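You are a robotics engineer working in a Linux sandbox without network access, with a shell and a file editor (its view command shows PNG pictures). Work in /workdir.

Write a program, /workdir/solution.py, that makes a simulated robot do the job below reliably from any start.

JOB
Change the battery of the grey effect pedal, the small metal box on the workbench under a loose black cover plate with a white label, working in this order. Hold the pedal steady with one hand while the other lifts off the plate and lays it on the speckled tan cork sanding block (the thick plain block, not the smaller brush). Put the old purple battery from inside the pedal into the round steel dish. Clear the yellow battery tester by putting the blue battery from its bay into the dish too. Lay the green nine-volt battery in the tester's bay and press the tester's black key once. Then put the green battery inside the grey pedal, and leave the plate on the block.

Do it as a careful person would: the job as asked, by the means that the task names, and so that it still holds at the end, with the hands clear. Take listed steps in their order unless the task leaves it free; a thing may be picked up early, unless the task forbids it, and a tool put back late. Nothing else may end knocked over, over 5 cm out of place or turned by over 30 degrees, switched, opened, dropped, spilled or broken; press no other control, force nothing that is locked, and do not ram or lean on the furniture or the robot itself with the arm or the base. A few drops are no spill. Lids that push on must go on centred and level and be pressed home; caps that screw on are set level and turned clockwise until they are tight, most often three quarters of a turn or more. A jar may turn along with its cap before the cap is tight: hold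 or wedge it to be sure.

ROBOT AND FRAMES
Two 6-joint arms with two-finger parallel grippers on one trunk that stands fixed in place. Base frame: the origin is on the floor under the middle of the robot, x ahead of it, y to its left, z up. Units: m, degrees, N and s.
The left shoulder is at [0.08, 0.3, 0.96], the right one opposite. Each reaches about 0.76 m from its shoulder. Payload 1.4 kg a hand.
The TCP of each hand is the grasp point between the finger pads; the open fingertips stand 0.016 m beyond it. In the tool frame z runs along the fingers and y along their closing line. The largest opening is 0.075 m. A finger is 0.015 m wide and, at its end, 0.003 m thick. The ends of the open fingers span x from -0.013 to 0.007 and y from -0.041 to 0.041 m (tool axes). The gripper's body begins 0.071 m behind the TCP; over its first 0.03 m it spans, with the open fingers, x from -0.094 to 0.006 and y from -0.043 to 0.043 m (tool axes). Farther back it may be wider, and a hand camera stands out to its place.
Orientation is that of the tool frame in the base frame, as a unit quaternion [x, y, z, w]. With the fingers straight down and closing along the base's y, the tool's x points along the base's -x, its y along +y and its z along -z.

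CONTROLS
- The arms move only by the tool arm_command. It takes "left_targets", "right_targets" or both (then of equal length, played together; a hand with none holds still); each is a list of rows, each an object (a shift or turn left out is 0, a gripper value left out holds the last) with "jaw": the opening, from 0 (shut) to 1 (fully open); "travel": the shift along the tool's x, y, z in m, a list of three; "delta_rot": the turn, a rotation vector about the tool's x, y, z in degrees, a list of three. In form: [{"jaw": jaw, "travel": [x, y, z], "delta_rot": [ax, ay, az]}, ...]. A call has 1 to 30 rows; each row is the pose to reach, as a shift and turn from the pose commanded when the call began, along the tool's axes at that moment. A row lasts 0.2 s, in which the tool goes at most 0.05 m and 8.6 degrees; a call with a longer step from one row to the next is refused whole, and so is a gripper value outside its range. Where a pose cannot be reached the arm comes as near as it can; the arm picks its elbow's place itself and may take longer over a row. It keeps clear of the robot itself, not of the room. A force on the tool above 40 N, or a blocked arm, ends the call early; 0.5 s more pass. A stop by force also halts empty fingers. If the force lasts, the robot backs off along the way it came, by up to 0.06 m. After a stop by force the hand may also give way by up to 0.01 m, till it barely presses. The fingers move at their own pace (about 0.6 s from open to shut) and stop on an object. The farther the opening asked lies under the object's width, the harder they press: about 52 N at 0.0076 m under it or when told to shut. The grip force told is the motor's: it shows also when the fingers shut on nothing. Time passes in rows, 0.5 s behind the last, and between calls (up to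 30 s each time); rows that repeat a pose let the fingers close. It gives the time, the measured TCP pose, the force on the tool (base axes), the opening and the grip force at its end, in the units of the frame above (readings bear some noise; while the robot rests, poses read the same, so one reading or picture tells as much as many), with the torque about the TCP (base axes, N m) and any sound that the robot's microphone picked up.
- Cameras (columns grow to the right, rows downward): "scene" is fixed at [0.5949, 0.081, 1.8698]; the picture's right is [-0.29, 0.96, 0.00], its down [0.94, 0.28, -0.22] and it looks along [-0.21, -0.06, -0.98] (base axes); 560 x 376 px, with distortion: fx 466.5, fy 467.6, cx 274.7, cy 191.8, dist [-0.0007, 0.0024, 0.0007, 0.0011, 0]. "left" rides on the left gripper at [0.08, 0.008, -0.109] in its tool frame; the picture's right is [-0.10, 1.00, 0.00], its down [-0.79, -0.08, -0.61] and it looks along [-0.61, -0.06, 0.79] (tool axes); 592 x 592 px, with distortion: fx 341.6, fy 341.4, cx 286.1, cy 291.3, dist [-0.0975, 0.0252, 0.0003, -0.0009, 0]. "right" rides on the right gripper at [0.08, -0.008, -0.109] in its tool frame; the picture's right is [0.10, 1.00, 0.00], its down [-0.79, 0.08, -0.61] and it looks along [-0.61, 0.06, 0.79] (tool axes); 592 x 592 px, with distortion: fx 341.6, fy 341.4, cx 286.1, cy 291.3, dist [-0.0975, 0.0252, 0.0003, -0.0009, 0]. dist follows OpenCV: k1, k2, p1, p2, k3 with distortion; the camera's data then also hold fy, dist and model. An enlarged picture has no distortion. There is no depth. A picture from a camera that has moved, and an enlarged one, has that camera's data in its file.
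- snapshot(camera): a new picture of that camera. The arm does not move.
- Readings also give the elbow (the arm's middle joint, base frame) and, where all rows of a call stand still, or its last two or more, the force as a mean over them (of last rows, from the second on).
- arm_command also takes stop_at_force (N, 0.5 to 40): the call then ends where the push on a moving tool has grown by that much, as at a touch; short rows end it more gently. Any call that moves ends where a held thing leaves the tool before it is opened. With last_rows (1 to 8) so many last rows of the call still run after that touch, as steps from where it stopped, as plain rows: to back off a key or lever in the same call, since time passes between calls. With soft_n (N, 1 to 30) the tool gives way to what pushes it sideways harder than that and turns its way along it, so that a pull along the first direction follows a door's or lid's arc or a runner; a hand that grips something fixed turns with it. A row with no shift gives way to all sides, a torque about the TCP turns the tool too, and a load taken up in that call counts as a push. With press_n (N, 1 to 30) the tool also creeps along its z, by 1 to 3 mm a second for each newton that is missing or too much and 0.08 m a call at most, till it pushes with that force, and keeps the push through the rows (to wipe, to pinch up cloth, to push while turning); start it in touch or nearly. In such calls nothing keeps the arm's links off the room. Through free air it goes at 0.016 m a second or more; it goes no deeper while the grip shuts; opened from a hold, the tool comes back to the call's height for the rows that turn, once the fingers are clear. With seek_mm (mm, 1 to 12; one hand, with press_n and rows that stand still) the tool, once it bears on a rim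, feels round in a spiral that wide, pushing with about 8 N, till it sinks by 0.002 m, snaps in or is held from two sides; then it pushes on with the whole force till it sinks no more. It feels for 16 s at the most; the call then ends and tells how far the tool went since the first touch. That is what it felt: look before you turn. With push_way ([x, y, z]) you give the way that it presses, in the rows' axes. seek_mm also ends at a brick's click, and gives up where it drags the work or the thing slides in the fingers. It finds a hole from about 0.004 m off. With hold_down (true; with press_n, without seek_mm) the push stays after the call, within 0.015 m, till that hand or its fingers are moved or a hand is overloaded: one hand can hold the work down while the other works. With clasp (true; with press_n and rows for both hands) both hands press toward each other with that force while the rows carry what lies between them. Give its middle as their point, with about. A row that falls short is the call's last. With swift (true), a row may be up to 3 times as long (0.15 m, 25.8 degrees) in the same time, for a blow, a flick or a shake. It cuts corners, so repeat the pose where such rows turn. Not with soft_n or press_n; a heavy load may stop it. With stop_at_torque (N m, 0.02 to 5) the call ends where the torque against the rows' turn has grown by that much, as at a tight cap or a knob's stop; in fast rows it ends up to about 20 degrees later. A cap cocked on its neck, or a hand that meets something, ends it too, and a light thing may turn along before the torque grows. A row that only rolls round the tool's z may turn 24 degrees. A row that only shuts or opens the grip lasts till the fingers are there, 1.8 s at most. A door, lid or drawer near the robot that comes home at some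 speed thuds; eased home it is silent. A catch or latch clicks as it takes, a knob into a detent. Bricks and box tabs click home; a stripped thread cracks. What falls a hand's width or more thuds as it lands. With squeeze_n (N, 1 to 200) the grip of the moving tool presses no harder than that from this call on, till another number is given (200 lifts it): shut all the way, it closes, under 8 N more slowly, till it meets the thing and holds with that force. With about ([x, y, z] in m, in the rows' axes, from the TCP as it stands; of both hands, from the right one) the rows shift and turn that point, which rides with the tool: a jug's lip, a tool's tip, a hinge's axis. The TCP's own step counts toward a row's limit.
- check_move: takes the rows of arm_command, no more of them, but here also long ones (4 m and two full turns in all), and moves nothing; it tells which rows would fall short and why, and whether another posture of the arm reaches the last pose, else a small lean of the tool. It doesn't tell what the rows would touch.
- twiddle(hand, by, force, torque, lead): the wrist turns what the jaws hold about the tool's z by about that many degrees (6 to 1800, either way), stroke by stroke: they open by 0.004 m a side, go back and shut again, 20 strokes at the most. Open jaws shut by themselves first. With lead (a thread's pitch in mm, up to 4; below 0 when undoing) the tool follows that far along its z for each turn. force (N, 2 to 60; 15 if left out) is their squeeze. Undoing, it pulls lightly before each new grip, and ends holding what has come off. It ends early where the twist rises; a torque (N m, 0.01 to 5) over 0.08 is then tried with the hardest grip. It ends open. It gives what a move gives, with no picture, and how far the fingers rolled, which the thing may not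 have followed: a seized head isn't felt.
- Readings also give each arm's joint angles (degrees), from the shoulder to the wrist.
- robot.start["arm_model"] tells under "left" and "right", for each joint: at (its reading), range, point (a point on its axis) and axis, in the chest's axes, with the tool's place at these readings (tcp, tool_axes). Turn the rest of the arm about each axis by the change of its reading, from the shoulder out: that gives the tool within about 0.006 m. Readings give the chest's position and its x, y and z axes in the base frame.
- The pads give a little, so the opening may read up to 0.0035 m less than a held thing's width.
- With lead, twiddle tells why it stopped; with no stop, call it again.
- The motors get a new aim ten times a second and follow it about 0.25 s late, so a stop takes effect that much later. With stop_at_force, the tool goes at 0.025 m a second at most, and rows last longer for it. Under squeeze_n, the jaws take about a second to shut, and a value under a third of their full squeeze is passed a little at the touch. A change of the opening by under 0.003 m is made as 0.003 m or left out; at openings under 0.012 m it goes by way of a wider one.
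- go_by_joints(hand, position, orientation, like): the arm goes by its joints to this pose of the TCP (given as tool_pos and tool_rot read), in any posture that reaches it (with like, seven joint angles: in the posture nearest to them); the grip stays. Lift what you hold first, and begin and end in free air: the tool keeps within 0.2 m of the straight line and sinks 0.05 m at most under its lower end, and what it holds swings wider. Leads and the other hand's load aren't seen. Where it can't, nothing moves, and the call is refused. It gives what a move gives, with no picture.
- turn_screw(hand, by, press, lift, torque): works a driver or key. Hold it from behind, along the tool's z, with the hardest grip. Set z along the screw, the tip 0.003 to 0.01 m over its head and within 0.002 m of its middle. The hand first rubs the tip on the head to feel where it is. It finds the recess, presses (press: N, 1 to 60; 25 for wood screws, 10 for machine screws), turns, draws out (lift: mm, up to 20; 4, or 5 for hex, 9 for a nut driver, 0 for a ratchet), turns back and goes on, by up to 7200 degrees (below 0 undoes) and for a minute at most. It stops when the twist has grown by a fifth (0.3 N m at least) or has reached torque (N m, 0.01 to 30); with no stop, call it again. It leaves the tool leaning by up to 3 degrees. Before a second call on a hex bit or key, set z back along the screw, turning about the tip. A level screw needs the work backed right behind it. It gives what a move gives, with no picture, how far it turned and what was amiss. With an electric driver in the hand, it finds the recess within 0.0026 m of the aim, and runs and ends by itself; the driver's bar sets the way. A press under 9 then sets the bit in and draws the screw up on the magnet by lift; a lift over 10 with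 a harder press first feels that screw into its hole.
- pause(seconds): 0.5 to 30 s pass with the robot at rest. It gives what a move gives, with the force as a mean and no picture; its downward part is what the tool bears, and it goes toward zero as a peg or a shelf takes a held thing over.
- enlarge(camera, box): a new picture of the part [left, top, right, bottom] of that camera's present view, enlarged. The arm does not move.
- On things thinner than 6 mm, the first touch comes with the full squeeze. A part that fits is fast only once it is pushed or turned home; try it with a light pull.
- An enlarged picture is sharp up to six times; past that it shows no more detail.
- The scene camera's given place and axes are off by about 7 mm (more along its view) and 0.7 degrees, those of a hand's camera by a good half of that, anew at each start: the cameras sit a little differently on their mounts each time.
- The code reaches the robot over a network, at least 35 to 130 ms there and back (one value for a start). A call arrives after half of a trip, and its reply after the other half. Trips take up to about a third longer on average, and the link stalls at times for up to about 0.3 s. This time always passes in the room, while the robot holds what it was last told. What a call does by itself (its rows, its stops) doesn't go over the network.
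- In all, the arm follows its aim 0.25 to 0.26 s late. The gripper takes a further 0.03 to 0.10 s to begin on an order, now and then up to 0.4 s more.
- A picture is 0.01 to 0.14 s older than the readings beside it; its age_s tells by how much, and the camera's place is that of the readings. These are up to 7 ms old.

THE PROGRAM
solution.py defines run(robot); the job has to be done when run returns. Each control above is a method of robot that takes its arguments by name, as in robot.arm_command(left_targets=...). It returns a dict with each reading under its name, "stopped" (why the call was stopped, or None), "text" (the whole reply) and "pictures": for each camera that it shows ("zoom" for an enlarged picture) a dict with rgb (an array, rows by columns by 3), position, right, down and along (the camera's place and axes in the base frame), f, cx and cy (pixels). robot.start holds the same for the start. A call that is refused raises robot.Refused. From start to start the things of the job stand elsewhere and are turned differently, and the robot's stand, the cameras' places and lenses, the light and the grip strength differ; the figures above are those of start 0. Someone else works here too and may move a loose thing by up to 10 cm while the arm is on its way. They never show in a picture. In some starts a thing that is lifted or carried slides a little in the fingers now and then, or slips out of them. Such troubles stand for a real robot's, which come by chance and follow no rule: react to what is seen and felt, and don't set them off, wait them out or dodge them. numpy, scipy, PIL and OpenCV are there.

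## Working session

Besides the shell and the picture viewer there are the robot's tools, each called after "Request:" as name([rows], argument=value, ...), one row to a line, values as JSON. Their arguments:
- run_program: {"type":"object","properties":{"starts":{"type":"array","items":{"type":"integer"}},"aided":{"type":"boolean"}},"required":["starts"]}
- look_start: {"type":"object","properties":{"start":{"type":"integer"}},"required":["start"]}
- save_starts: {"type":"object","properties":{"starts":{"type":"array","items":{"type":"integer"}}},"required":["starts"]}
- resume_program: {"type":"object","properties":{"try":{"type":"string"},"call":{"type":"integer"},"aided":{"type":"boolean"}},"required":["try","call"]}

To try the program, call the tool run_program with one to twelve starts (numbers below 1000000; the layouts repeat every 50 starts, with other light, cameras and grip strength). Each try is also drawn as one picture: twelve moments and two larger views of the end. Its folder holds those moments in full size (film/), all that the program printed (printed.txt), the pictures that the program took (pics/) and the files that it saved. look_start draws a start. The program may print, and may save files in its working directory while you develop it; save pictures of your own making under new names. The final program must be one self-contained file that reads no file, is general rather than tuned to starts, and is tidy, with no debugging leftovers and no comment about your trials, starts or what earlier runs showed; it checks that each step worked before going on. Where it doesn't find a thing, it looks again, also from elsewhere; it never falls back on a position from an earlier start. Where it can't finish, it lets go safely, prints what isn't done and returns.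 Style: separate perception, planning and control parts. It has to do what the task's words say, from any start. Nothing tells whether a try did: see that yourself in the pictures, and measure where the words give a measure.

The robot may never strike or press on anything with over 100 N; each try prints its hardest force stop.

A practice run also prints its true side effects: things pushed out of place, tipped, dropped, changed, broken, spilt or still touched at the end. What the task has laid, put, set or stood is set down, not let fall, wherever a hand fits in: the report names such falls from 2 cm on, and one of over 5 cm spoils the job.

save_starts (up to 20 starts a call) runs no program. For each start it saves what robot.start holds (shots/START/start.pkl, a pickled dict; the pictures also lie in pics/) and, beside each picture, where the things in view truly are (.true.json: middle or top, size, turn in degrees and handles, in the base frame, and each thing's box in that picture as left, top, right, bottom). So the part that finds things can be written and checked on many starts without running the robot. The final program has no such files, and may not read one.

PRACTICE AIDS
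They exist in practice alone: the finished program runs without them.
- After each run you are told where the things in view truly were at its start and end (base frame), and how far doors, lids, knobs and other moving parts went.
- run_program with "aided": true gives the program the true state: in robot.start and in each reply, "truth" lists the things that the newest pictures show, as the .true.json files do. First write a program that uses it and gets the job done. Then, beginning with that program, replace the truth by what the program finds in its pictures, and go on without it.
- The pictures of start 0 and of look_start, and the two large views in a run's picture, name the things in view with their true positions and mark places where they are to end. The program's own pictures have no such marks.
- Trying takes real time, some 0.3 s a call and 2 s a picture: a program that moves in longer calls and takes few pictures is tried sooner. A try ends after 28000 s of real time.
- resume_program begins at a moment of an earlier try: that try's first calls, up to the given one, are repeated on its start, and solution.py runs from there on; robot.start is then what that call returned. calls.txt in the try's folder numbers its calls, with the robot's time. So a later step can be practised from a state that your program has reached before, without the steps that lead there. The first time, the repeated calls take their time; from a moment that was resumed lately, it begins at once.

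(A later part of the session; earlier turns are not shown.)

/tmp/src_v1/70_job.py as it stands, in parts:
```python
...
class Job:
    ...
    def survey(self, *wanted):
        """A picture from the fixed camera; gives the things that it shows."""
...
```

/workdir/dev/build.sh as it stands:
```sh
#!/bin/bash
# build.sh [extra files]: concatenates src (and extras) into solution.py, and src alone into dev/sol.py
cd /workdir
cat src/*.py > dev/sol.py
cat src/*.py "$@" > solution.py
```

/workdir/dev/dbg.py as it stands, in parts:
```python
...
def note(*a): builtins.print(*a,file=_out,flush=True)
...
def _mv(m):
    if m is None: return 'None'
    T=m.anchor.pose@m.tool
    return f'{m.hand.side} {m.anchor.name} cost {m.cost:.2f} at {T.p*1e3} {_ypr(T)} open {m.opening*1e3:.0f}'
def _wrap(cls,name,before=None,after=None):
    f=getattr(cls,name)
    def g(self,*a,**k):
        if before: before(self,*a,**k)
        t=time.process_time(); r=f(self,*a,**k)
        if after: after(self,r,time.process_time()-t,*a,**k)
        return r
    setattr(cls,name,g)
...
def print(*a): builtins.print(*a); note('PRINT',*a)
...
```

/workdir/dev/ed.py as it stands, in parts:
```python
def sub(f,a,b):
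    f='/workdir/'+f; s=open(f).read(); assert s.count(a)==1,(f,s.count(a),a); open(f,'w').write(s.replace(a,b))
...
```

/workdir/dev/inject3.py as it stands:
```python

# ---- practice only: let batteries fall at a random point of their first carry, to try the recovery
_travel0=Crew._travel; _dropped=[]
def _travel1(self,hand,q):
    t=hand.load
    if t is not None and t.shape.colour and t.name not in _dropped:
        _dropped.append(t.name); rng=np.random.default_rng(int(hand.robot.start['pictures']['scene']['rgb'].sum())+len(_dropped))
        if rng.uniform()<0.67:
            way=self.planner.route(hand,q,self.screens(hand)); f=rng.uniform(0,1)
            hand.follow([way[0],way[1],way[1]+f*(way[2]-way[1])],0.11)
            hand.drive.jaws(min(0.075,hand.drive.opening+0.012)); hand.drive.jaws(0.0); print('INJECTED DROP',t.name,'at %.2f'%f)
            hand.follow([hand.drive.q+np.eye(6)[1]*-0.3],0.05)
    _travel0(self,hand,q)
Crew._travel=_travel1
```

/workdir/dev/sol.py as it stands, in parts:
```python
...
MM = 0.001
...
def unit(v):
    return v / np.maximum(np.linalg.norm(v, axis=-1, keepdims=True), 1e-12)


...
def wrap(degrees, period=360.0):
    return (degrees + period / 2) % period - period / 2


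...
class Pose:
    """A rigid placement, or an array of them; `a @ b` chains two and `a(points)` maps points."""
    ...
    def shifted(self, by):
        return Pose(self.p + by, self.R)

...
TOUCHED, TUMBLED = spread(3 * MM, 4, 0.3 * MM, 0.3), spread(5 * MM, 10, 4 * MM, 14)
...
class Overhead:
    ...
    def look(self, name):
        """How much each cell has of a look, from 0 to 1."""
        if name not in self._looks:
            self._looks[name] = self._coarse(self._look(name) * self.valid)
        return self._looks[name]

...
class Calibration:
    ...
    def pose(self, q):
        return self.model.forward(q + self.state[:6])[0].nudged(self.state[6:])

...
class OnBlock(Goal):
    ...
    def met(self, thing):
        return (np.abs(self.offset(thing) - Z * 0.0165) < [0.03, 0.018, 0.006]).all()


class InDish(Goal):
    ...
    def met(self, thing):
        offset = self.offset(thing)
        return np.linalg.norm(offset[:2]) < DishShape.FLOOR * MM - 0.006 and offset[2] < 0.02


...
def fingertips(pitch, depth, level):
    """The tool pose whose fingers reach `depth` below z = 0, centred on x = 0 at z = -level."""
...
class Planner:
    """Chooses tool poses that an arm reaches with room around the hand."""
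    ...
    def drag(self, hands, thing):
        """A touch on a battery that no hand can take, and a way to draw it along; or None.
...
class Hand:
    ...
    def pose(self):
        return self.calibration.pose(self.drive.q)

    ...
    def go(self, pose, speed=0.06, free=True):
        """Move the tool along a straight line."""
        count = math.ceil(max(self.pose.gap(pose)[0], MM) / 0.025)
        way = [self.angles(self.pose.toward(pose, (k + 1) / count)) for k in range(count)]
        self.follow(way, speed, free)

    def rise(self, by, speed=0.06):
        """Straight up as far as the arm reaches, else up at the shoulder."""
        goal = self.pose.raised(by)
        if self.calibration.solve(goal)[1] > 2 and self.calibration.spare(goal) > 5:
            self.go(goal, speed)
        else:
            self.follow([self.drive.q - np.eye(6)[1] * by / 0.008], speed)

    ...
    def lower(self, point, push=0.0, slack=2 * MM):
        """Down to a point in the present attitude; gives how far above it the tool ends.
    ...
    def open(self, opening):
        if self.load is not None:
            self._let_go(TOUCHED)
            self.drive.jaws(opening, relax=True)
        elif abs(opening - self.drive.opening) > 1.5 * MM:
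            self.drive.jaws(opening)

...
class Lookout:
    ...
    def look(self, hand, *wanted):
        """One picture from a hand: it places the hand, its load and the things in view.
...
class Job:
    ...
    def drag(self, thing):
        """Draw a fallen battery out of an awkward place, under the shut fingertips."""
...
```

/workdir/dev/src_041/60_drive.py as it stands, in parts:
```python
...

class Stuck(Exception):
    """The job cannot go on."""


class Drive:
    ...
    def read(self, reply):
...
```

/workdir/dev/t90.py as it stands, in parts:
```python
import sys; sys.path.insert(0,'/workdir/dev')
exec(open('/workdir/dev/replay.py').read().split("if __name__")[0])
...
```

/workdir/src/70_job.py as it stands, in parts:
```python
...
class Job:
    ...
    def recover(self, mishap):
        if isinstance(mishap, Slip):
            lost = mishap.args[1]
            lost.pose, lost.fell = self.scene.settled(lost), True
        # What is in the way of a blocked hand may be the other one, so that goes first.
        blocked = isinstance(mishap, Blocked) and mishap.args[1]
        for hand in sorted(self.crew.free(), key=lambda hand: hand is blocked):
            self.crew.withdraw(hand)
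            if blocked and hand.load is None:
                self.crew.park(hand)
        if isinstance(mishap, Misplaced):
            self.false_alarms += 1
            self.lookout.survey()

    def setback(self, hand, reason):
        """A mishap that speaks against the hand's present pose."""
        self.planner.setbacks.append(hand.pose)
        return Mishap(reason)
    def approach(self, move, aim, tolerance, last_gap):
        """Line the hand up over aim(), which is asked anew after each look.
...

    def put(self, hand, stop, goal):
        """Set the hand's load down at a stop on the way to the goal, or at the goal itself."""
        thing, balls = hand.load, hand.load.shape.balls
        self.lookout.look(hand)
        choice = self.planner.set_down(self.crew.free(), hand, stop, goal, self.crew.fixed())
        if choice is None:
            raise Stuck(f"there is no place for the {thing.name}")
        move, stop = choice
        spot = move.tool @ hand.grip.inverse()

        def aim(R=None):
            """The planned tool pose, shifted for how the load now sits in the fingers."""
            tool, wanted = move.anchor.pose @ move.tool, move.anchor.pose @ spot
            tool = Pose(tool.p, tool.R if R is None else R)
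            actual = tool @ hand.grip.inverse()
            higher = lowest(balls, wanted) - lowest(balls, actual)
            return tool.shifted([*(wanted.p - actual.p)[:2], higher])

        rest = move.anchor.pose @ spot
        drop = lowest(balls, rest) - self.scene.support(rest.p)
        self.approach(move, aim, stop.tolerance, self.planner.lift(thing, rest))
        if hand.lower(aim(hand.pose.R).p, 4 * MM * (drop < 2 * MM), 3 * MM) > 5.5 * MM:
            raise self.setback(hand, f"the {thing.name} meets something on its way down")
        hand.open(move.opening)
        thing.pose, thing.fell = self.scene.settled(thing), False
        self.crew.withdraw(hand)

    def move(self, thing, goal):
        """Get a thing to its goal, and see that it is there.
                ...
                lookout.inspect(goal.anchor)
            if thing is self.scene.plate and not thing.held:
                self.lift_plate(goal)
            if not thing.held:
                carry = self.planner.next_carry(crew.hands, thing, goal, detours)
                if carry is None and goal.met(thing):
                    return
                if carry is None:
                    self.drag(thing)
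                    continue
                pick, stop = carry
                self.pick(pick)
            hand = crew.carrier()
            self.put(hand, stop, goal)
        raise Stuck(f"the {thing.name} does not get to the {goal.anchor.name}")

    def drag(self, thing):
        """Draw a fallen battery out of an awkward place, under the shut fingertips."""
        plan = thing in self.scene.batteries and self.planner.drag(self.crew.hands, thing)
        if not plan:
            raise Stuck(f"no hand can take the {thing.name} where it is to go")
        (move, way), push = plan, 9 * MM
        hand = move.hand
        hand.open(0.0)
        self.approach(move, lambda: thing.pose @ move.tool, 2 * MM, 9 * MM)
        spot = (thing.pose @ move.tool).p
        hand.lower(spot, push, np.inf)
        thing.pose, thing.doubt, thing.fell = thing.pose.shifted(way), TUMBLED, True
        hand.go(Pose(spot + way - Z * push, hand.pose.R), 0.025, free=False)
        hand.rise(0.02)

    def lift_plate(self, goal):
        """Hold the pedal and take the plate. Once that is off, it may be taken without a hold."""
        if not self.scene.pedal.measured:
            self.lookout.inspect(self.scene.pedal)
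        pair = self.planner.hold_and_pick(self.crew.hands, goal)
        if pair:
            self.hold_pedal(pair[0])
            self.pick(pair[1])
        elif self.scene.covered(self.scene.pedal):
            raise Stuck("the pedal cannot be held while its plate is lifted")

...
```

```bash
cd /workdir && cat > dev/inject4.py <<'E'

# ---- practice only: try the drag on every battery that fell
_nc0=Planner.next_carry; _forced=[]
def _nc1(self,hands,thing,goal,detours):
    if thing.fell and thing.name not in _forced and not goal.met(thing):
        _forced.append(thing.name)
        if self.drag(hands,thing): print('FORCED DRAG',thing.name); return None
    return _nc0(self,hands,thing,goal,detours)
Planner.next_carry=_nc1
def _pre(j,t):
    j._t0=dict(j.robot.truth); r=j.planner.drag(j.crew.hands,t); note('DRAG',t.name,r and (_mv(r[0]),r[1]*1e3),'true',np.array(j.robot.truth[t.name]['centre'])*1e3,j.robot.truth[t.name]['yaw']); j._way=r and r[1]
def _post(j,r,dt,t):
    j.lookout.look(min(j.crew.hands,key=lambda h:np.linalg.norm(h.pose.p-t.pose.p)))
    T=j.robot.truth
    print('DRAGGED',t.name,'from',np.array(j._t0[t.name]['centre'])*1e3,'wanted',j._way*1e3,{k[:3]:((np.array(T[k]['centre'])-j._t0[k]['centre'])*1e3,round(wrap(T[k]['yaw']-j._t0[k]['yaw'],360))) for k in j._t0 if k==t.name or np.linalg.norm(np.array(T[k]['centre'])-j._t0[k]['centre'])>0.002})
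_wrap(Job,'drag',_pre,_post)
E
sed -n 80,120p dev/dbg.py; dev/build.sh dev/dbg.py dev/inject3.py dev/inject4.py
```

```text
_wrap(Lookout,'inspect',lambda j,t,*a,**k:note('INSPECT',t.name))
def print(*a): builtins.print(*a); note('PRINT',*a)
def main(spy): Job(spy).run()
def run(robot):
    t=time.time(); spy=Spy(robot)
    try: main(spy)
    except Exception: note(traceback.format_exc()); builtins.print(traceback.format_exc()[-500:])
    pickle.dump(dict(start={k:v for k,v in robot.start.items() if k!='pictures'},looks=_looks),open('looks.pkl','wb'))
    note('TRUTH',*[f"{k[:3]} {np.array(v['centre'])*1e3} yaw {v.get('yaw')} tilt {v.get('tilt')};" for k,v in spy.truth.items()])
    builtins.print('real time %.0f'%(time.time()-t))
_wrap(Job,'slide_in',lambda j,m,w:note('  slide in',w*1e3))
def _prej(o,*a): o.was=o.battery.pose
_wrap(Outlines,'judge',_prej,lambda o,r,t,*a:note('   outlines',r,len(o.planes)//24,'%.1fs'%t,r and 'misfit %.2f -> %.2f'%(o._misfit(o.was),o._misfit(o.battery.pose)),'OVERRULED'*(o.was is not o.battery.pose),'tilt %.0f'%math.degrees(math.acos(min(1,abs(o.battery.pose.R[2,2]))))))
```

Request:
run_program(starts=[203,183,178,179,180,181,182,184], aided=true)

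```text
start 203: the program ran to its end; ended at 586 s after 330 calls; force stops 0; side effects: none; picture: runs/042_start203/film.png
truly, at the start (base frame, m): grey effect pedal middle [0.52, 0.03, 0.904], turned 0.0 degrees; pedal base plate middle [0.495, 0.036, 0.929], turned 0.0 degrees; sanding block middle [0.474, 0.165, 0.895], turned -94.0 degrees; old nine-volt battery middle [0.548, 0.029, 0.904], turned -90.0 degrees; steel parts dish middle [0.6, 0.2, 0.901], turned -90.0 degrees; blue nine-volt battery middle [0.552, -0.125, 0.902], turned -90.0 degrees; green nine-volt battery middle [0.423, -0.05, 0.888], turned -5.0 degrees; tester bay top [0.552, -0.123, 0.894], turned -90.0 degrees; battery test key middle [0.552, -0.185, 0.909], slid to -0.0 (shut 0.0, open 0.002); battery tester middle [0.57, -0.15, 0.893], turned -90.0 degrees; top bench drawer middle [0.585, -0.57, 0.76], slid to 0.0 (shut 0.0, open 0.36); pot holding block middle [0.725, 0.355, 0.895], turned -90.0 degrees; red hookup wire middle [0.725, 0.338, 0.908], turned -90.0 degrees; volume pot middle [0.725, 0.37, 0.903], turned -90.0 degrees; desoldering wick middle [0.741, 0.214, 0.884], turned -20.0 degrees; red plectrum middle [0.714, 0.145, 0.881], turned -60.0 degrees
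truly, at the end (base frame, m): grey effect pedal middle [0.521, 0.029, 0.904], turned 1.0 degrees; pedal base plate middle [0.472, 0.163, 0.911], turned -94.0 degrees; sanding block middle [0.474, 0.165, 0.895], turned -94.0 degrees; old nine-volt battery middle [0.621, 0.219, 0.902], turned -30.0 degrees; steel parts dish middle [0.6, 0.2, 0.901], turned -90.0 degrees; blue nine-volt battery middle [0.584, 0.183, 0.902], turned -60.0 degrees; green nine-volt battery middle [0.55, 0.033, 0.904], turned 90.0 degrees; tester bay top [0.557, -0.124, 0.894], turned -90.0 degrees; battery test key middle [0.556, -0.185, 0.909], slid to -0.0 (shut 0.0, open 0.002); battery tester middle [0.574, -0.15, 0.893], turned -90.0 degrees; grey pedal jack middle [0.497, -0.01, 0.902], turned to 0.0 degrees (shut 0.0, open 8.0)
truly, parts that move: battery test key slides from 0 (shut) to 2 (open) mm: -0 at the start, -0 to 2 on the way, -0 at the end; top bench drawer slides from 0 (shut) to 360 (open) mm: 0 at the start, 0 to 0 on the way, 0 at the end; grey pedal jack turns from 0 (shut) to 8 (open) degrees: 0 at the start, 0 to 0 on the way, 0 at the end
INJECTED DROP purple battery at 0.22
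Trying again: the purple battery slipped out of the left hand.
FORCED DRAG purple battery
DRAGGED purple battery from [559.  57. 936.] wanted [-40.   0.   0.] {'pur': (array([-15., -14., -19.]), -34)}
Trying again: the left hand has no clean grip on the purple battery.
DRAGGED purple battery from [559.  33. 904.] wanted [-40.   0.   0.] {'pur': (array([-21.,  -1.,   0.]), -1)}
INJECTED DROP blue battery at 0.44
Trying again: the blue battery slipped out of the right hand.
FORCED DRAG blue battery
DRAGGED blue battery from [ 480. -120.  888.] wanted [-40.   0.   0.] {'blu': (array([-18.,   1.,   0.]), 0)}
INJECTED DROP green battery at 0.96
Trying again: the green battery slipped out of the right hand.
FORCED DRAG green battery
DRAGGED green battery from [ 646. -151.  888.] wanted [-12.  -20.8   0. ] {'gre': (array([ 1., -6.,  0.]), -1)}
The battery is changed.
real time 773

start 183: the program ran to its end; ended at 775 s after 369 calls; force stops 0; side effects: none; picture: runs/042_start183/film.png
truly, at the start (base frame, m): grey effect pedal middle [0.52, 0.03, 0.904], turned 0.0 degrees; pedal base plate middle [0.495, 0.036, 0.929], turned 0.0 degrees; sanding block middle [0.445, 0.135, 0.895], turned 32.0 degrees; old nine-volt battery middle [0.548, 0.029, 0.904], turned -90.0 degrees; steel parts dish middle [0.607, 0.154, 0.901], turned 180.0 degrees; blue nine-volt battery middle [0.552, -0.125, 0.902], turned -90.0 degrees; green nine-volt battery middle [0.432, -0.099, 0.888], turned 47.0 degrees; tester bay top [0.552, -0.123, 0.894], turned -90.0 degrees; battery test key middle [0.552, -0.185, 0.909], slid to -0.0 (shut 0.0, open 0.002); battery tester middle [0.57, -0.15, 0.893], turned -90.0 degrees; top bench drawer middle [0.585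, -0.57, 0.76], slid to 0.0 (shut 0.0, open 0.36); pot holding block middle [0.725, 0.355, 0.895], turned -90.0 degrees; red hookup wire middle [0.725, 0.338, 0.908], turned -90.0 degrees; volume pot middle [0.725, 0.37, 0.903], turned -90.0 degrees; desoldering wick middle [0.741, 0.214, 0.884], turned -20.0 degrees; red plectrum middle [0.714, 0.145, 0.881], turned -60.0 degrees
truly, at the end (base frame, m): grey effect pedal middle [0.521, 0.029, 0.904], turned -1.0 degrees; pedal base plate middle [0.45, 0.137, 0.911], turned 33.0 degrees; sanding block middle [0.445, 0.135, 0.895], turned 32.0 degrees; old nine-volt battery middle [0.593, 0.173, 0.907], turned 3.0 degrees; steel parts dish middle [0.607, 0.154, 0.901], turned 180.0 degrees; blue nine-volt battery middle [0.612, 0.127, 0.902], turned -150.0 degrees; green nine-volt battery middle [0.552, 0.029, 0.904], turned -91.0 degrees; tester bay top [0.555, -0.122, 0.894], turned -90.0 degrees; battery test key middle [0.555, -0.184, 0.909], slid to -0.0 (shut 0.0, open 0.002); battery tester middle [0.573, -0.149, 0.893], turned -90.0 degrees; grey pedal jack middle [0.496, -0.009, 0.902], turned to -0.0 degrees (shut 0.0, open 8.0)
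truly, parts that move: battery test key slides from 0 (shut) to 2 (open) mm: -0 at the start, -0 to 2 on the way, -0 at the end; top bench drawer slides from 0 (shut) to 360 (open) mm: 0 at the start, 0 to 0 on the way, 0 at the end; grey pedal jack turns from 0 (shut) to 8 (open) degrees: 0 at the start, 0 to 0 on the way, -0 at the end
INJECTED DROP purple battery at 0.35
Trying again: the purple battery slipped out of the left hand.
FORCED DRAG purple battery
DRAGGED purple battery from [568.  77. 928.] wanted [-40.   0.   0.] {'pur': (array([  9.,  -3., -35.]), 9)}
DRAGGED purple battery from [577.  74. 893.] wanted [-40.   0.   0.] {'pur': (array([-15.,   0.,   0.]), 0)}
DRAGGED purple battery from [562.  74. 893.] wanted [-34.6  20.    0. ] {'pur': (array([-12.,   5.,   0.]), -1)}
DRAGGED purple battery from [550.  79. 893.] wanted [-34.6  20.    0. ] {'pur': (array([-12.,   6.,   0.]), -1)}
INJECTED DROP blue battery at 0.30
Trying again: the blue battery slipped out of the right hand.
FORCED DRAG blue battery
DRAGGED blue battery from [ 465. -124.  888.] wanted [-20.  -34.6   0. ] {'blu': (array([ -7., -19.,   0.]), 0)}
INJECTED DROP green battery at 0.32
Trying again: the green battery slipped out of the right hand.
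FORCED DRAG green battery
DRAGGED green battery from [ 466. -112.  888.] wanted [-40.   0.   0.] {'gre': (array([-19.,   3.,   0.]), 0)}
The battery is changed.
real time 955

start 178: the program ran to its end; ended at 543 s after 312 calls; force stops 0; side effects: none; picture: runs/042_start178/film.png
truly, at the start (base frame, m): grey effect pedal middle [0.47, -0.02, 0.904], turned 0.0 degrees; pedal base plate middle [0.445, -0.014, 0.929], turned 0.0 degrees; sanding block middle [0.366, 0.211, 0.895], turned 96.0 degrees; old nine-volt battery middle [0.498, -0.021, 0.904], turned -90.0 degrees; steel parts dish middle [0.523, 0.142, 0.901], turned -23.0 degrees; blue nine-volt battery middle [0.502, -0.175, 0.902], turned -90.0 degrees; green nine-volt battery middle [0.386, -0.188, 0.888], turned -89.0 degrees; tester bay top [0.502, -0.173, 0.894], turned -90.0 degrees; battery test key middle [0.502, -0.235, 0.909], slid to -0.0 (shut 0.0, open 0.002); battery tester middle [0.52, -0.2, 0.893], turned -90.0 degrees; volume pot middle [0.675, 0.32, 0.903], turned -90.0 degrees; pot holding block middle [0.675, 0.305, 0.895], turned -90.0 degrees; red hookup wire middle [0.675, 0.288, 0.908], turned -90.0 degrees; top bench drawer middle [0.535, -0.62, 0.76], slid to 0.0 (shut 0.0, open 0.36); spare guitar neck middle [0.678, -0.459, 0.89], turned -90.0 degrees; case latch wing middle [0.605, 0.656, 0.912], turned to 0.0 degrees (shut 0.0, open 180.0)
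truly, at the end (base frame, m): grey effect pedal middle [0.47, -0.021, 0.904], turned -1.0 degrees; pedal base plate middle [0.369, 0.212, 0.911], turned -84.0 degrees; sanding block middle [0.366, 0.211, 0.895], turned 96.0 degrees; old nine-volt battery middle [0.503, 0.125, 0.902], turned 151.0 degrees; steel parts dish middle [0.523, 0.142, 0.901], turned -23.0 degrees; blue nine-volt battery middle [0.546, 0.163, 0.902], turned -149.0 degrees; green nine-volt battery middle [0.5, -0.023, 0.904], turned -92.0 degrees; tester bay top [0.502, -0.174, 0.894], turned -89.0 degrees; battery test key middle [0.503, -0.235, 0.909], slid to -0.0 (shut 0.0, open 0.002); battery tester middle [0.52, -0.2, 0.893], turned -89.0 degrees; grey pedal jack middle [0.445, -0.06, 0.902], turned to 0.0 degrees (shut 0.0, open 8.0); volume pot middle [0.675, 0.32, 0.903], turned -90.0 degrees; pot holding block middle [0.675, 0.305, 0.895], turned -90.0 degrees; red hookup wire middle [0.675, 0.288, 0.908], turned -90.0 degrees
truly, parts that move: battery test key slides from 0 (shut) to 2 (open) mm: -0 at the start, -0 to 2 on the way, -0 at the end; top bench drawer slides from 0 (shut) to 360 (open) mm: 0 at the start, 0 to 0 on the way, 0 at the end; case latch wing turns from 0 (shut) to 180 (open) degrees: 0 at the start, 0 to 0 on the way, 0 at the end; grey pedal jack turns from 0 (shut) to 8 (open) degrees: 0 at the start, 0 to 0 on the way, 0 at the end
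INJECTED DROP purple battery at 0.60
Trying again: the purple battery slipped out of the right hand.
FORCED DRAG purple battery
DRAGGED purple battery from [513.  47. 888.] wanted [-40.   0.   0.] {'pur': (array([-21.,  -4.,   0.]), 0)}
INJECTED DROP blue battery at 0.34
Trying again: the blue battery slipped out of the right hand.
FORCED DRAG blue battery
DRAGGED blue battery from [553. -72. 888.] wanted [-34.6 -20.    0. ] {'blu': (array([-12.,  -6.,   0.]), -1)}
INJECTED DROP green battery at 0.24
Trying again: the green battery slipped out of the right hand.
FORCED DRAG green battery
DRAGGED green battery from [ 431. -186.  888.] wanted [-40.   0.   0.] {'gre': (array([-20.,   2.,   0.]), -1)}
The battery is changed.
real time 680

start 179: the program ran to its end; ended at 432 s after 249 calls; force stops 0; side effects: nine volt was dropped, not set down; old nine-volt battery was let fall 5 cm into its place; picture: runs/042_start179/film.png
truly, at the start (base frame, m): grey effect pedal middle [0.47, -0.02, 0.904], turned 0.0 degrees; pedal base plate middle [0.445, -0.014, 0.929], turned 0.0 degrees; sanding block middle [0.381, 0.257, 0.895], turned -57.0 degrees; old nine-volt battery middle [0.498, -0.021, 0.904], turned -90.0 degrees; steel parts dish middle [0.55, 0.15, 0.901], turned -90.0 degrees; blue nine-volt battery middle [0.502, -0.175, 0.902], turned -90.0 degrees; green nine-volt battery middle [0.381, -0.139, 0.888], turned 50.0 degrees; tester bay top [0.502, -0.173, 0.894], turned -90.0 degrees; battery test key middle [0.502, -0.235, 0.909], slid to -0.0 (shut 0.0, open 0.002); battery tester middle [0.52, -0.2, 0.893], turned -90.0 degrees; grey pedal jack middle [0.446, -0.059, 0.902], turned to 0.0 degrees (shut 0.0, open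 8.0); volume pot middle [0.675, 0.32, 0.903], turned -90.0 degrees; pot holding block middle [0.675, 0.305, 0.895], turned -90.0 degrees; red hookup wire middle [0.675, 0.288, 0.908], turned -90.0 degrees; top bench drawer middle [0.535, -0.62, 0.76], slid to 0.0 (shut 0.0, open 0.36); spare guitar neck middle [0.678, -0.459, 0.89], turned -90.0 degrees
truly, at the end (base frame, m): grey effect pedal middle [0.469, -0.02, 0.904], turned 0.0 degrees; pedal base plate middle [0.386, 0.258, 0.911], turned -57.0 degrees; sanding block middle [0.381, 0.257, 0.895], turned -57.0 degrees; old nine-volt battery middle [0.524, 0.15, 0.902], turned 90.0 degrees; steel parts dish middle [0.55, 0.15, 0.901], turned -90.0 degrees; blue nine-volt battery middle [0.579, 0.146, 0.902], turned -1.0 degrees; green nine-volt battery middle [0.498, -0.021, 0.904], turned -90.0 degrees; tester bay top [0.502, -0.173, 0.894], turned -90.0 degrees; battery test key middle [0.502, -0.235, 0.909], slid to -0.0 (shut 0.0, open 0.002); battery tester middle [0.52, -0.2, 0.893], turned -90.0 degrees; grey pedal jack middle [0.445, -0.059, 0.902], turned to 0.0 degrees (shut 0.0, open 8.0); volume pot middle [0.675, 0.32, 0.903], turned -90.0 degrees
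truly, parts that move: battery test key slides from 0 (shut) to 2 (open) mm: -0 at the start, -0 to 2 on the way, -0 at the end; grey pedal jack turns from 0 (shut) to 8 (open) degrees: 0 at the start, 0 to 0 on the way, 0 at the end; top bench drawer slides from 0 (shut) to 360 (open) mm: 0 at the start, 0 to 0 on the way, 0 at the end
INJECTED DROP purple battery at 0.78
Trying again: the purple battery slipped out of the left hand.
INJECTED DROP blue battery at 0.83
Trying again: the blue battery slipped out of the right hand.
FORCED DRAG blue battery
DRAGGED blue battery from [453.  48. 888.] wanted [-34.6  20.    0. ] {'blu': (array([-12.,   7.,   0.]), 0)}
The battery is changed.
real time 545

start 180: the program ran to its end; ended at 497 s after 279 calls; force stops 0; side effects: none; picture: runs/042_start180/film.png
truly, at the start (base frame, m): grey effect pedal middle [0.52, 0.03, 0.904], turned 0.0 degrees; pedal base plate middle [0.495, 0.036, 0.929], turned 0.0 degrees; sanding block middle [0.444, 0.219, 0.895], turned -169.0 degrees; old nine-volt battery middle [0.548, 0.029, 0.904], turned -90.0 degrees; steel parts dish middle [0.6, 0.2, 0.901], turned -90.0 degrees; blue nine-volt battery middle [0.552, -0.125, 0.902], turned -90.0 degrees; green nine-volt battery middle [0.49, -0.13, 0.888], turned 142.0 degrees; tester bay top [0.552, -0.123, 0.894], turned -90.0 degrees; battery test key middle [0.552, -0.185, 0.909], slid to -0.0 (shut 0.0, open 0.002); battery tester middle [0.57, -0.15, 0.893], turned -90.0 degrees; top bench drawer middle [0.585, -0.57, 0.76], slid to 0.0 (shut 0.0, open 0.36); desoldering wick middle [0.741, 0.214, 0.884], turned -20.0 degrees; red plectrum middle [0.714, 0.145, 0.881], turned -60.0 degrees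; spare guitar neck middle [0.728, -0.409, 0.89], turned -90.0 degrees; blue plectrum middle [0.71, 0.109, 0.881], turned 10.0 degrees
truly, at the end (base frame, m): grey effect pedal middle [0.52, 0.03, 0.904], turned 0.0 degrees; pedal base plate middle [0.446, 0.218, 0.911], turned 11.0 degrees; old nine-volt battery middle [0.585, 0.182, 0.902], turned -31.0 degrees; steel parts dish middle [0.6, 0.2, 0.901], turned -90.0 degrees; blue nine-volt battery middle [0.621, 0.217, 0.902], turned 149.0 degrees; green nine-volt battery middle [0.55, 0.03, 0.904], turned -92.0 degrees; tester bay top [0.553, -0.122, 0.894], turned -90.0 degrees; battery test key middle [0.552, -0.183, 0.909], slid to -0.0 (shut 0.0, open 0.002); battery tester middle [0.57, -0.148, 0.893], turned -90.0 degrees; grey pedal jack middle [0.496, -0.009, 0.902], turned to -0.0 degrees (shut 0.0, open 8.0)
truly, parts that move: battery test key slides from 0 (shut) to 2 (open) mm: -0 at the start, -0 to 2 on the way, -0 at the end; top bench drawer slides from 0 (shut) to 360 (open) mm: 0 at the start, 0 to 0 on the way, 0 at the end; grey pedal jack turns from 0 (shut) to 8 (open) degrees: 0 at the start, 0 to 0 on the way, -0 at the end
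INJECTED DROP blue battery at 0.21
Trying again: the blue battery slipped out of the right hand.
FORCED DRAG blue battery
DRAGGED blue battery from [542. -37. 888.] wanted [-34.6 -20.    0. ] {'blu': (array([-15.,  -9.,   0.]), 1)}
INJECTED DROP green battery at 0.13
Trying again: the green battery slipped out of the right hand.
FORCED DRAG green battery
DRAGGED green battery from [ 485. -130.  888.] wanted [-40.   0.   0.] {'gre': (array([-20.,   1.,   0.]), 0)}
The battery is changed.
real time 609

start 181: the program ran to its end; ended at 538 s after 278 calls; force stops 0; side effects: none; picture: runs/042_start181/film.png
truly, at the start (base frame, m): grey effect pedal middle [0.52, 0.03, 0.904], turned 0.0 degrees; pedal base plate middle [0.495, 0.036, 0.929], turned 0.0 degrees; sanding block middle [0.433, 0.127, 0.895], turned 1.0 degrees; old nine-volt battery middle [0.548, 0.029, 0.904], turned -90.0 degrees; steel parts dish middle [0.6, 0.2, 0.901], turned -90.0 degrees; blue nine-volt battery middle [0.552, -0.125, 0.902], turned -90.0 degrees; green nine-volt battery middle [0.425, -0.063, 0.888], turned -65.0 degrees; tester bay top [0.552, -0.123, 0.894], turned -90.0 degrees; battery test key middle [0.552, -0.185, 0.909], slid to -0.0 (shut 0.0, open 0.002); battery tester middle [0.57, -0.15, 0.893], turned -90.0 degrees; top bench drawer middle [0.585, -0.57, 0.76], slid to 0.0 (shut 0.0, open 0.36); pot holding block middle [0.725, 0.355, 0.895], turned -90.0 degrees; red hookup wire middle [0.725, 0.338, 0.908], turned -90.0 degrees; volume pot middle [0.725, 0.37, 0.903], turned -90.0 degrees; desoldering wick middle [0.741, 0.214, 0.884], turned -20.0 degrees; red plectrum middle [0.714, 0.145, 0.881], turned -60.0 degrees
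truly, at the end (base frame, m): grey effect pedal middle [0.52, 0.03, 0.904], turned 0.0 degrees; pedal base plate middle [0.438, 0.127, 0.911], turned 0.0 degrees; sanding block middle [0.434, 0.127, 0.895], turned 1.0 degrees; old nine-volt battery middle [0.586, 0.181, 0.902], turned -30.0 degrees; steel parts dish middle [0.6, 0.2, 0.901], turned -90.0 degrees; blue nine-volt battery middle [0.603, 0.226, 0.907], turned 180.0 degrees; green nine-volt battery middle [0.549, 0.029, 0.904], turned -90.0 degrees; tester bay top [0.556, -0.121, 0.894], turned -91.0 degrees; battery test key middle [0.554, -0.183, 0.909], slid to -0.0 (shut 0.0, open 0.002); battery tester middle [0.573, -0.148, 0.893], turned -91.0 degrees; grey pedal jack middle [0.496, -0.009, 0.902], turned to 0.0 degrees (shut 0.0, open 8.0)
truly, parts that move: battery test key slides from 0 (shut) to 2 (open) mm: -0 at the start, -0 to 2 on the way, -0 at the end; top bench drawer slides from 0 (shut) to 360 (open) mm: 0 at the start, 0 to 0 on the way, 0 at the end; grey pedal jack turns from 0 (shut) to 8 (open) degrees: 0 at the start, 0 to 0 on the way, 0 at the end
INJECTED DROP blue battery at 0.50
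Trying again: the blue battery slipped out of the right hand.
FORCED DRAG blue battery
DRAGGED blue battery from [460. -71. 893.] wanted [-12.   20.8   0. ] {'blu': (array([-2., 12.,  0.]), 0)}
INJECTED DROP green battery at 0.69
Trying again: the green battery slipped out of the right hand.
FORCED DRAG green battery
DRAGGED green battery from [ 495. -178.  893.] wanted [-40.   0.   0.] {'gre': (array([3., 1., 0.]), 0)}
Trying again: the green battery slipped out of the right hand.
The battery is changed.
real time 676

start 182: the program ran to its end; ended at 422 s after 225 calls; force stops 0; side effects: none; picture: runs/042_start182/film.png
truly, at the start (base frame, m): grey effect pedal middle [0.52, -0.02, 0.904], turned 0.0 degrees; pedal base plate middle [0.495, -0.014, 0.929], turned 0.0 degrees; sanding block middle [0.447, 0.178, 0.895], turned 26.0 degrees; old nine-volt battery middle [0.548, -0.021, 0.904], turned -90.0 degrees; steel parts dish middle [0.6, 0.15, 0.901], turned -90.0 degrees; blue nine-volt battery middle [0.552, -0.175, 0.902], turned -90.0 degrees; green nine-volt battery middle [0.416, -0.055, 0.888], turned 52.0 degrees; tester bay top [0.552, -0.173, 0.894], turned -90.0 degrees; battery test key middle [0.552, -0.235, 0.909], slid to -0.0 (shut 0.0, open 0.002); battery tester middle [0.57, -0.2, 0.893], turned -90.0 degrees; grey pedal jack middle [0.496, -0.059, 0.902], turned to 0.0 degrees (shut 0.0, open 8.0); desoldering wick middle [0.741, 0.164, 0.884], turned -20.0 degrees; top bench drawer middle [0.585, -0.62, 0.76], slid to 0.0 (shut 0.0, open 0.36)
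truly, at the end (base frame, m): grey effect pedal middle [0.52, -0.019, 0.904], turned 1.0 degrees; pedal base plate middle [0.454, 0.18, 0.911], turned 26.0 degrees; old nine-volt battery middle [0.587, 0.166, 0.902], turned 30.0 degrees; steel parts dish middle [0.6, 0.15, 0.901], turned -90.0 degrees; blue nine-volt battery middle [0.603, 0.123, 0.902], turned 0.0 degrees; green nine-volt battery middle [0.551, -0.019, 0.904], turned -90.0 degrees; tester bay top [0.552, -0.179, 0.894], turned -89.0 degrees; battery test key middle [0.553, -0.24, 0.909], slid to -0.0 (shut 0.0, open 0.002); battery tester middle [0.57, -0.205, 0.893], turned -89.0 degrees; grey pedal jack middle [0.497, -0.058, 0.902], turned to 0.0 degrees (shut 0.0, open 8.0)
truly, parts that move: battery test key slides from 0 (shut) to 2 (open) mm: -0 at the start, -0 to 2 on the way, -0 at the end; grey pedal jack turns from 0 (shut) to 8 (open) degrees: 0 at the start, 0 to 0 on the way, 0 at the end; top bench drawer slides from 0 (shut) to 360 (open) mm: 0 at the start, 0 to 0 on the way, 0 at the end
INJECTED DROP blue battery at 0.73
Trying again: the blue battery slipped out of the right hand.
FORCED DRAG blue battery
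DRAGGED blue battery from [511. -33. 909.] wanted [-20.8  12.    0. ] {'blu': (array([-1.,  2.,  0.]), 0)}
The battery is changed.
real time 574

start 184: the program ran to its end; ended at 598 s after 285 calls; force stops 0; side effects: none; picture: runs/042_start184/film.png
truly, at the start (base frame, m): grey effect pedal middle [0.47, -0.02, 0.904], turned 0.0 degrees; pedal base plate middle [0.445, -0.014, 0.929], turned 0.0 degrees; sanding block middle [0.398, 0.175, 0.895], turned 112.0 degrees; old nine-volt battery middle [0.498, -0.021, 0.904], turned -90.0 degrees; steel parts dish middle [0.55, 0.15, 0.901], turned -90.0 degrees; blue nine-volt battery middle [0.502, -0.175, 0.902], turned -90.0 degrees; green nine-volt battery middle [0.429, -0.186, 0.888], turned 153.0 degrees; tester bay top [0.502, -0.173, 0.894], turned -90.0 degrees; battery test key middle [0.502, -0.235, 0.909], slid to -0.0 (shut 0.0, open 0.002); battery tester middle [0.52, -0.2, 0.893], turned -90.0 degrees; top bench drawer middle [0.535, -0.62, 0.76], slid to 0.0 (shut 0.0, open 0.36); red plectrum middle [0.664, 0.095, 0.881], turned -60.0 degrees; spare guitar neck middle [0.678, -0.459, 0.89], turned -90.0 degrees; blue plectrum middle [0.66, 0.059, 0.881], turned 10.0 degrees
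truly, at the end (base frame, m): grey effect pedal middle [0.471, -0.02, 0.904], turned 0.0 degrees; pedal base plate middle [0.398, 0.175, 0.911], turned -68.0 degrees; sanding block middle [0.398, 0.175, 0.895], turned 112.0 degrees; old nine-volt battery middle [0.552, 0.122, 0.902], turned 4.0 degrees; steel parts dish middle [0.55, 0.15, 0.901], turned -90.0 degrees; blue nine-volt battery middle [0.533, 0.158, 0.918], turned 170.0 degrees; green nine-volt battery middle [0.501, -0.021, 0.904], turned -89.0 degrees; tester bay top [0.502, -0.173, 0.894], turned -90.0 degrees; battery test key middle [0.501, -0.234, 0.909], slid to -0.0 (shut 0.0, open 0.002); battery tester middle [0.519, -0.199, 0.893], turned -90.0 degrees; grey pedal jack middle [0.447, -0.059, 0.902], turned to -0.0 degrees (shut 0.0, open 8.0); volume pot middle [0.675, 0.32, 0.903], turned -90.0 degrees; pot holding block middle [0.675, 0.305, 0.895], turned -90.0 degrees; red hookup wire middle [0.675, 0.288, 0.908], turned -90.0 degrees
truly, parts that move: battery test key slides from 0 (shut) to 2 (open) mm: -0 at the start, -0 to 2 on the way, -0 at the end; top bench drawer slides from 0 (shut) to 360 (open) mm: 0 at the start, 0 to 0 on the way, 0 at the end; grey pedal jack turns from 0 (shut) to 8 (open) degrees: 0 at the start, 0 to 0 on the way, -0 at the end
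INJECTED DROP blue battery at 0.24
Trying again: the blue battery slipped out of the right hand.
FORCED DRAG blue battery
DRAGGED blue battery from [514. -93. 904.] wanted [-40.   0.   0.] {'blu': (array([3., 0., 0.]), -173)}
Trying again: the blue battery is not where it was.
Trying again: the blue battery is not where it was.
Trying again: the green battery is not where it was.
INJECTED DROP green battery at 0.77
Trying again: the green battery slipped out of the right hand.
FORCED DRAG green battery
DRAGGED green battery from [ 408. -154.  888.] wanted [-40.   0.   0.] {'gre': (array([-22.,   3.,   0.]), 0)}
The battery is changed.
real time 736
```

```bash
cd /workdir && for s in 183 178 181 182 184; do echo == $s; grep -E "^DRAG |DRAGGED" -A0 runs/042_start$s/trace.txt | cut -c1-150 > /dev/null; grep -B7 "PRINT DRAGGED" runs/042_start$s/trace.txt | grep -E "#[0-9]+ t=|DRAGGED|lowered" | cut -c1-140; done
```

```text
== 183
   #111 t=260 left rows=6  [570.   72.5 970.8] w=0.0 g=40 F= [ 3.2 -0.7  3.7]
  lowered; off by [ 3.4 -2.4  1. ] (0.009000000000000001, inf) {}
   #112 t=264 left rows=12  [529.   75.8 958.8] w=0.0 g=40 F= [ 5.5 -1.4  0.3]
   #113 t=265 left rows=3  [529.5  74.7 980.2] w=0.0 g=39 F= [-0.4  1.5 -2.3]
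PRINT DRAGGED purple battery from [568.  77. 928.] wanted [-40.   0.   0.] {'pur': (array([  9.,  -3., -35.]), 9)}
   #129 t=312 left rows=6  [571.8  65.6 931.5] w=0.0 g=39 F= [ 3.3 -2.   4.5]
  lowered; off by [4.1 0.9 0.1] (0.009000000000000001, inf) {}
   #130 t=315 left rows=12  [534.8  64.9 932. ] w=0.0 g=39 F= [ 5.  -2.7  1. ]
   #131 t=316 left rows=3  [533.2  61.7 952. ] w=0.0 g=39 F= [-1.3  1.1 -4.4]
PRINT DRAGGED purple battery from [577.  74. 893.] wanted [-40.   0.   0.] {'pur': (array([-15.,   0.,   0.]), 0)}
   #145 t=356 left rows=6  [564.6  64.1 931.2] w=0.0 g=40 F= [ 7.4 -3.1  3.3]
  lowered; off by [ 4.  -1.6  2.4] (0.009000000000000001, inf) {}
   #146 t=359 left rows=12  [533.   82.6 931.7] w=0.0 g=39 F= [ 4.8 -3.2  1.7]
   #147 t=360 left rows=3  [532.8  82.7 953.2] w=0.0 g=39 F= [-2.   1.  -3.9]
PRINT DRAGGED purple battery from [562.  74. 893.] wanted [-34.6  20.    0. ] {'pur': (array([-12.,   5.,   0.]), -1)}
   #163 t=392 left rows=6  [554.2  71.2 931.1] w=0.0 g=39 F= [ 5.1 -3.   4.4]
  lowered; off by [ 5.3 -3.7  1.5] (0.009000000000000001, inf) {}
   #164 t=396 left rows=13  [521.4  89.8 931.8] w=0.0 g=40 F= [ 4.1 -2.6  1.9]
   #165 t=397 left rows=3  [522.3  90.1 952.9] w=0.0 g=40 F= [-0.9 -0.6 -2.1]
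PRINT DRAGGED purple battery from [550.  79. 893.] wanted [-34.6  20.    0. ] {'pur': (array([-12.,   6.,   0.]), -1)}
   #229 t=516 right rows=6  [ 469.  -121.8  914.7] w=0.0 g=39 F= [6.  3.6 7.9]
  lowered; off by [1.3 1.5 0.5] (0.009000000000000001, inf) {}
   #230 t=519 right rows=12  [ 458.2 -148.8  915. ] w=0.0 g=40 F= [4.6 4.5 3.3]
   #231 t=520 right rows=3  [ 460.7 -150.8  937. ] w=0.0 g=39 F= [-4.  -0.4 -1.8]
PRINT DRAGGED blue battery from [ 465. -124.  888.] wanted [-20.  -34.6   0. ] {'blu': (array([ -7., -19.,   0.]), 0)}
   #294 t=655 right rows=5  [ 468.6 -107.6  915.1] w=0.0 g=39 F= [5.3 2.1 9. ]
  lowered; off by [1.1 1.4 1. ] (0.009000000000000001, inf) {}
   #295 t=658 right rows=12  [ 444.5 -105.2  915.9] w=0.0 g=40 F= [5.  1.2 4.5]
   #296 t=659 right rows=3  [ 443.1 -100.8  934.2] w=0.0 g=39 F= [-1.2 -0.8 -2.3]
PRINT DRAGGED green battery from [ 466. -112.  888.] wanted [-40.   0.   0.] {'gre': (array([-19.,   3.,   0.]), 0)}
== 178
   #109 t=187 left rows=6  [518.2  38.3 918.1] w=0.0 g=44 F= [ 4.4 -2.8  6.2]
  lowered; off by [0.8 0.4 3.1] (0.009000000000000001, inf) {}
   #110 t=190 left rows=12  [490.3  34.5 918.5] w=0.0 g=44 F= [ 5.2 -2.9  3.5]
   #111 t=192 left rows=3  [488.4  33.6 935.2] w=0.0 g=44 F= [-0.9  1.1 -1.6]
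PRINT DRAGGED purple battery from [513.  47. 888.] wanted [-40.   0.   0.] {'pur': (array([-21.,  -4.,   0.]), 0)}
   #175 t=301 right rows=5  [555.8 -71.  915.6] w=0.0 g=39 F= [7.4 2.9 4. ]
  lowered; off by [3.5 1.1 1. ] (0.009000000000000001, inf) {}
   #176 t=304 right rows=12  [526.2 -87.4 914.8] w=0.0 g=40 F= [5.4 2.7 0.9]
   #177 t=305 right rows=3  [527.  -87.1 933.6] w=0.0 g=39 F= [ 0.8 -0.7 -1.7]
PRINT DRAGGED blue battery from [553. -72. 888.] wanted [-34.6 -20.    0. ] {'blu': (array([-12.,  -6.,   0.]), -1)}
   #238 t=431 right rows=5  [ 434.2 -185.3  912.7] w=0.0 g=46 F= [-0.6 -0.4  7. ]
  lowered; off by [2.4 1.1 1.2] (0.009000000000000001, inf) {}
   #239 t=434 right rows=12  [ 409.1 -183.5  913.5] w=0.0 g=46 F= [4.8 0.  5.3]
   #240 t=435 right rows=3  [ 409.  -182.4  931.7] w=0.0 g=45 F= [ 2.3  0.8 -1.6]
PRINT DRAGGED green battery from [ 431. -186.  888.] wanted [-40.   0.   0.] {'gre': (array([-20.,   2.,   0.]), -1)}
== 181
   #113 t=235 right rows=5  [465.3 -64.1 928. ] w=0.0 g=45 F= [5.3 2.4 9.8]
  lowered; off by [0.8 0.4 1. ] (0.009000000000000001, inf) {}
   #114 t=237 right rows=8  [461.  -49.3 928.5] w=0.0 g=45 F= [4.2 0.3 8.3]
   #115 t=239 right rows=3  [457.  -41.4 940.5] w=0.0 g=45 F= [-1.4 -0.9 -0.7]
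PRINT DRAGGED blue battery from [460. -71. 893.] wanted [-12.   20.8   0. ] {'blu': (array([-2., 12.,  0.]), 0)}
   #172 t=356 right rows=6  [ 500.5 -176.4  927.3] w=0.0 g=46 F= [6.  2.9 8.8]
  lowered; off by [1.6 0.7 0.5] (0.009000000000000001, inf) {}
   #173 t=359 right rows=12  [ 461.7 -176.7  916.7] w=0.0 g=46 F= [5.8 1.3 0.6]
   #174 t=360 right rows=3  [ 462.5 -176.7  934.7] w=0.0 g=46 F= [ 0.5 -1.3 -2.2]
PRINT DRAGGED green battery from [ 495. -178.  893.] wanted [-40.   0.   0.] {'gre': (array([3., 1., 0.]), 0)}
== 182
   #128 t=251 right rows=6  [514.5 -31.3 939.5] w=0.0 g=40 F= [6.  4.5 2.7]
  lowered; off by [2.4 0.8 1.1] (0.009000000000000001, inf) {}
   #129 t=253 right rows=8  [499.  -18.6 939.7] w=0.0 g=39 F= [6.4 2.7 2.7]
   #130 t=255 right rows=3  [500.1 -17.3 962.7] w=0.0 g=40 F= [-0.8 -1.  -2.3]
PRINT DRAGGED blue battery from [511. -33. 909.] wanted [-20.8  12.    0. ] {'blu': (array([-1.,  2.,  0.]), 0)}
== 184
   #127 t=238 right rows=5  [517.4 -96.5 943. ] w=0.0 g=41 F= [8.2 3.9 5.6]
  lowered; off by [ 2.1  0.5 -0.7] (0.009000000000000001, inf) {}
   #128 t=241 right rows=12  [474.9 -98.5 930.8] w=0.0 g=41 F= [5.8 3.1 1.1]
   #129 t=243 right rows=3  [475.  -98.5 947.3] w=0.0 g=41 F= [ 1.3 -1.3 -2.2]
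PRINT DRAGGED blue battery from [514. -93. 904.] wanted [-40.   0.   0.] {'blu': (array([3., 0., 0.]), -173)}
   #226 t=493 right rows=6  [ 409.9 -153.3  912.3] w=0.0 g=41 F= [5.  1.  9.2]
  lowered; off by [2.5 0.6 1.6] (0.009000000000000001, inf) {}
   #227 t=496 right rows=12  [ 385.5 -150.6  912.6] w=0.0 g=40 F= [4.1 0.9 5.7]
   #228 t=497 right rows=3  [ 384.3 -147.5  932.9] w=0.0 g=41 F= [ 3.1  1.3 -0.1]
PRINT DRAGGED green battery from [ 408. -154.  888.] wanted [-40.   0.   0.] {'gre': (array([-22.,   3.,   0.]), 0)}
```

```bash
cd /workdir && python3 - <<'E'
import sys
sys.path.insert(0,'/workdir/dev')
from ed import sub
sub('src/60_drive.py','''class Stuck(Exception):
''','''class Awkward(Mishap):
    """No hand can take a thing where it lies."""


class Stuck(Exception):
''')
sub('src/70_job.py','''                    self.drag(thing)
                    continue
''','''                    raise Awkward(f"no hand can take the {thing.name} where it lies", thing)
''')
sub('src/70_job.py','''            self.lookout.survey()

    def setback(''','''            self.lookout.survey()
        if isinstance(mishap, Awkward):
            self.drag(*mishap.args)

    def setback(''')
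s=open('src/70_job.py').read()
a=s.index('    def drag(self, thing):'); b=s.index('    def lift_plate(')
s=s[:a]+s[b:]
s=s.replace('''    def put(self, hand, stop, goal):
''','''    def drag(self, reason, thing):
        """Draw a battery out of an awkward place, under the shut fingertips."""
        plan = thing in self.scene.batteries and self.planner.drag(self.crew.hands, thing)
        if not plan:
            raise Stuck(reason)
        (move, way), push = plan, 13 * MM
        hand = move.hand
        hand.open(0.0)
        self.approach(move, lambda: thing.pose @ move.tool, 2 * MM, 9 * MM)
        spot = (thing.pose @ move.tool).p
        hand.lower(spot, push, np.inf)
        thing.pose, thing.doubt, thing.fell = thing.pose.shifted(way), TUMBLED, True
        # The soft arm lags behind its aim while it pulls.
        hand.go(Pose(spot + way + unit(way) * 10 * MM - Z * push, hand.pose.R), 0.025, free=False)
        hand.rise(0.02)

    def put(self, hand, stop, goal):
''')
open('src/70_job.py','w').write(s)
s=open('dev/inject4.py').read()
s=s.replace('def _pre(j,t):','def _pre(j,why,t):').replace('def _post(j,r,dt,t):','def _post(j,r,dt,why,t):')
a=s.index('def _pre')
open('dev/inject4.py','w').write(s[:a])
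open('dev/dbgdrag.py','w').write(s[a:])
E
awk 'length>100' src/*.py; cat dev/inject2.py; grep -n "handled" src/*.py; dev/build.sh dev/dbg.py dev/inject2.py dev/dbgdrag.py
```

```text
# ---- practice only: let the green battery fall near the end of its carries, to try the recovery
_travel0=Crew._travel; _dropped=[]
def _travel1(self,hand,q):
    s=self.planner.scene
    if hand.load is s.green:
        end=hand.calibration.pose(q).p
        key=next((t.name for t in (s.pedal,s.tester) if np.linalg.norm((t.pose.p-end)[:2])<0.06),None)
        if key and key not in _dropped and (key=='pedal' or len(_dropped)==0):
            _dropped.append(key); rng=np.random.default_rng(int(hand.robot.start['pictures']['scene']['rgb'].sum())+len(_dropped))
            way=self.planner.route(hand,q,self.screens(hand)); hand.follow(way,0.11)
            off=np.r_[rng.uniform(-0.05,0.01) if key=='pedal' else rng.uniform(-0.02,0.02),rng.uniform(-0.025,0.02),rng.uniform(0,0.01)]
            hand.go(hand.pose.shifted(off))
            hand.drive.jaws(min(0.075,hand.drive.opening+0.02)); hand.drive.jaws(0.0); print('INJECTED DROP over the',key)
            hand.follow([hand.drive.q+np.eye(6)[1]*-0.3],0.05)
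    _travel0(self,hand,q)
Crew._travel=_travel1
src/30_vision.py:111:        self.held = self.handled = self.fell = False
src/34_scene.py:173:            for pose in self._leanings(thing, camera) if shape.colour and thing.handled else ():
src/62_hand.py:185:        thing.held, thing.handled, thing.doubt, thing.trust = False, True, doubt, 0.0
```

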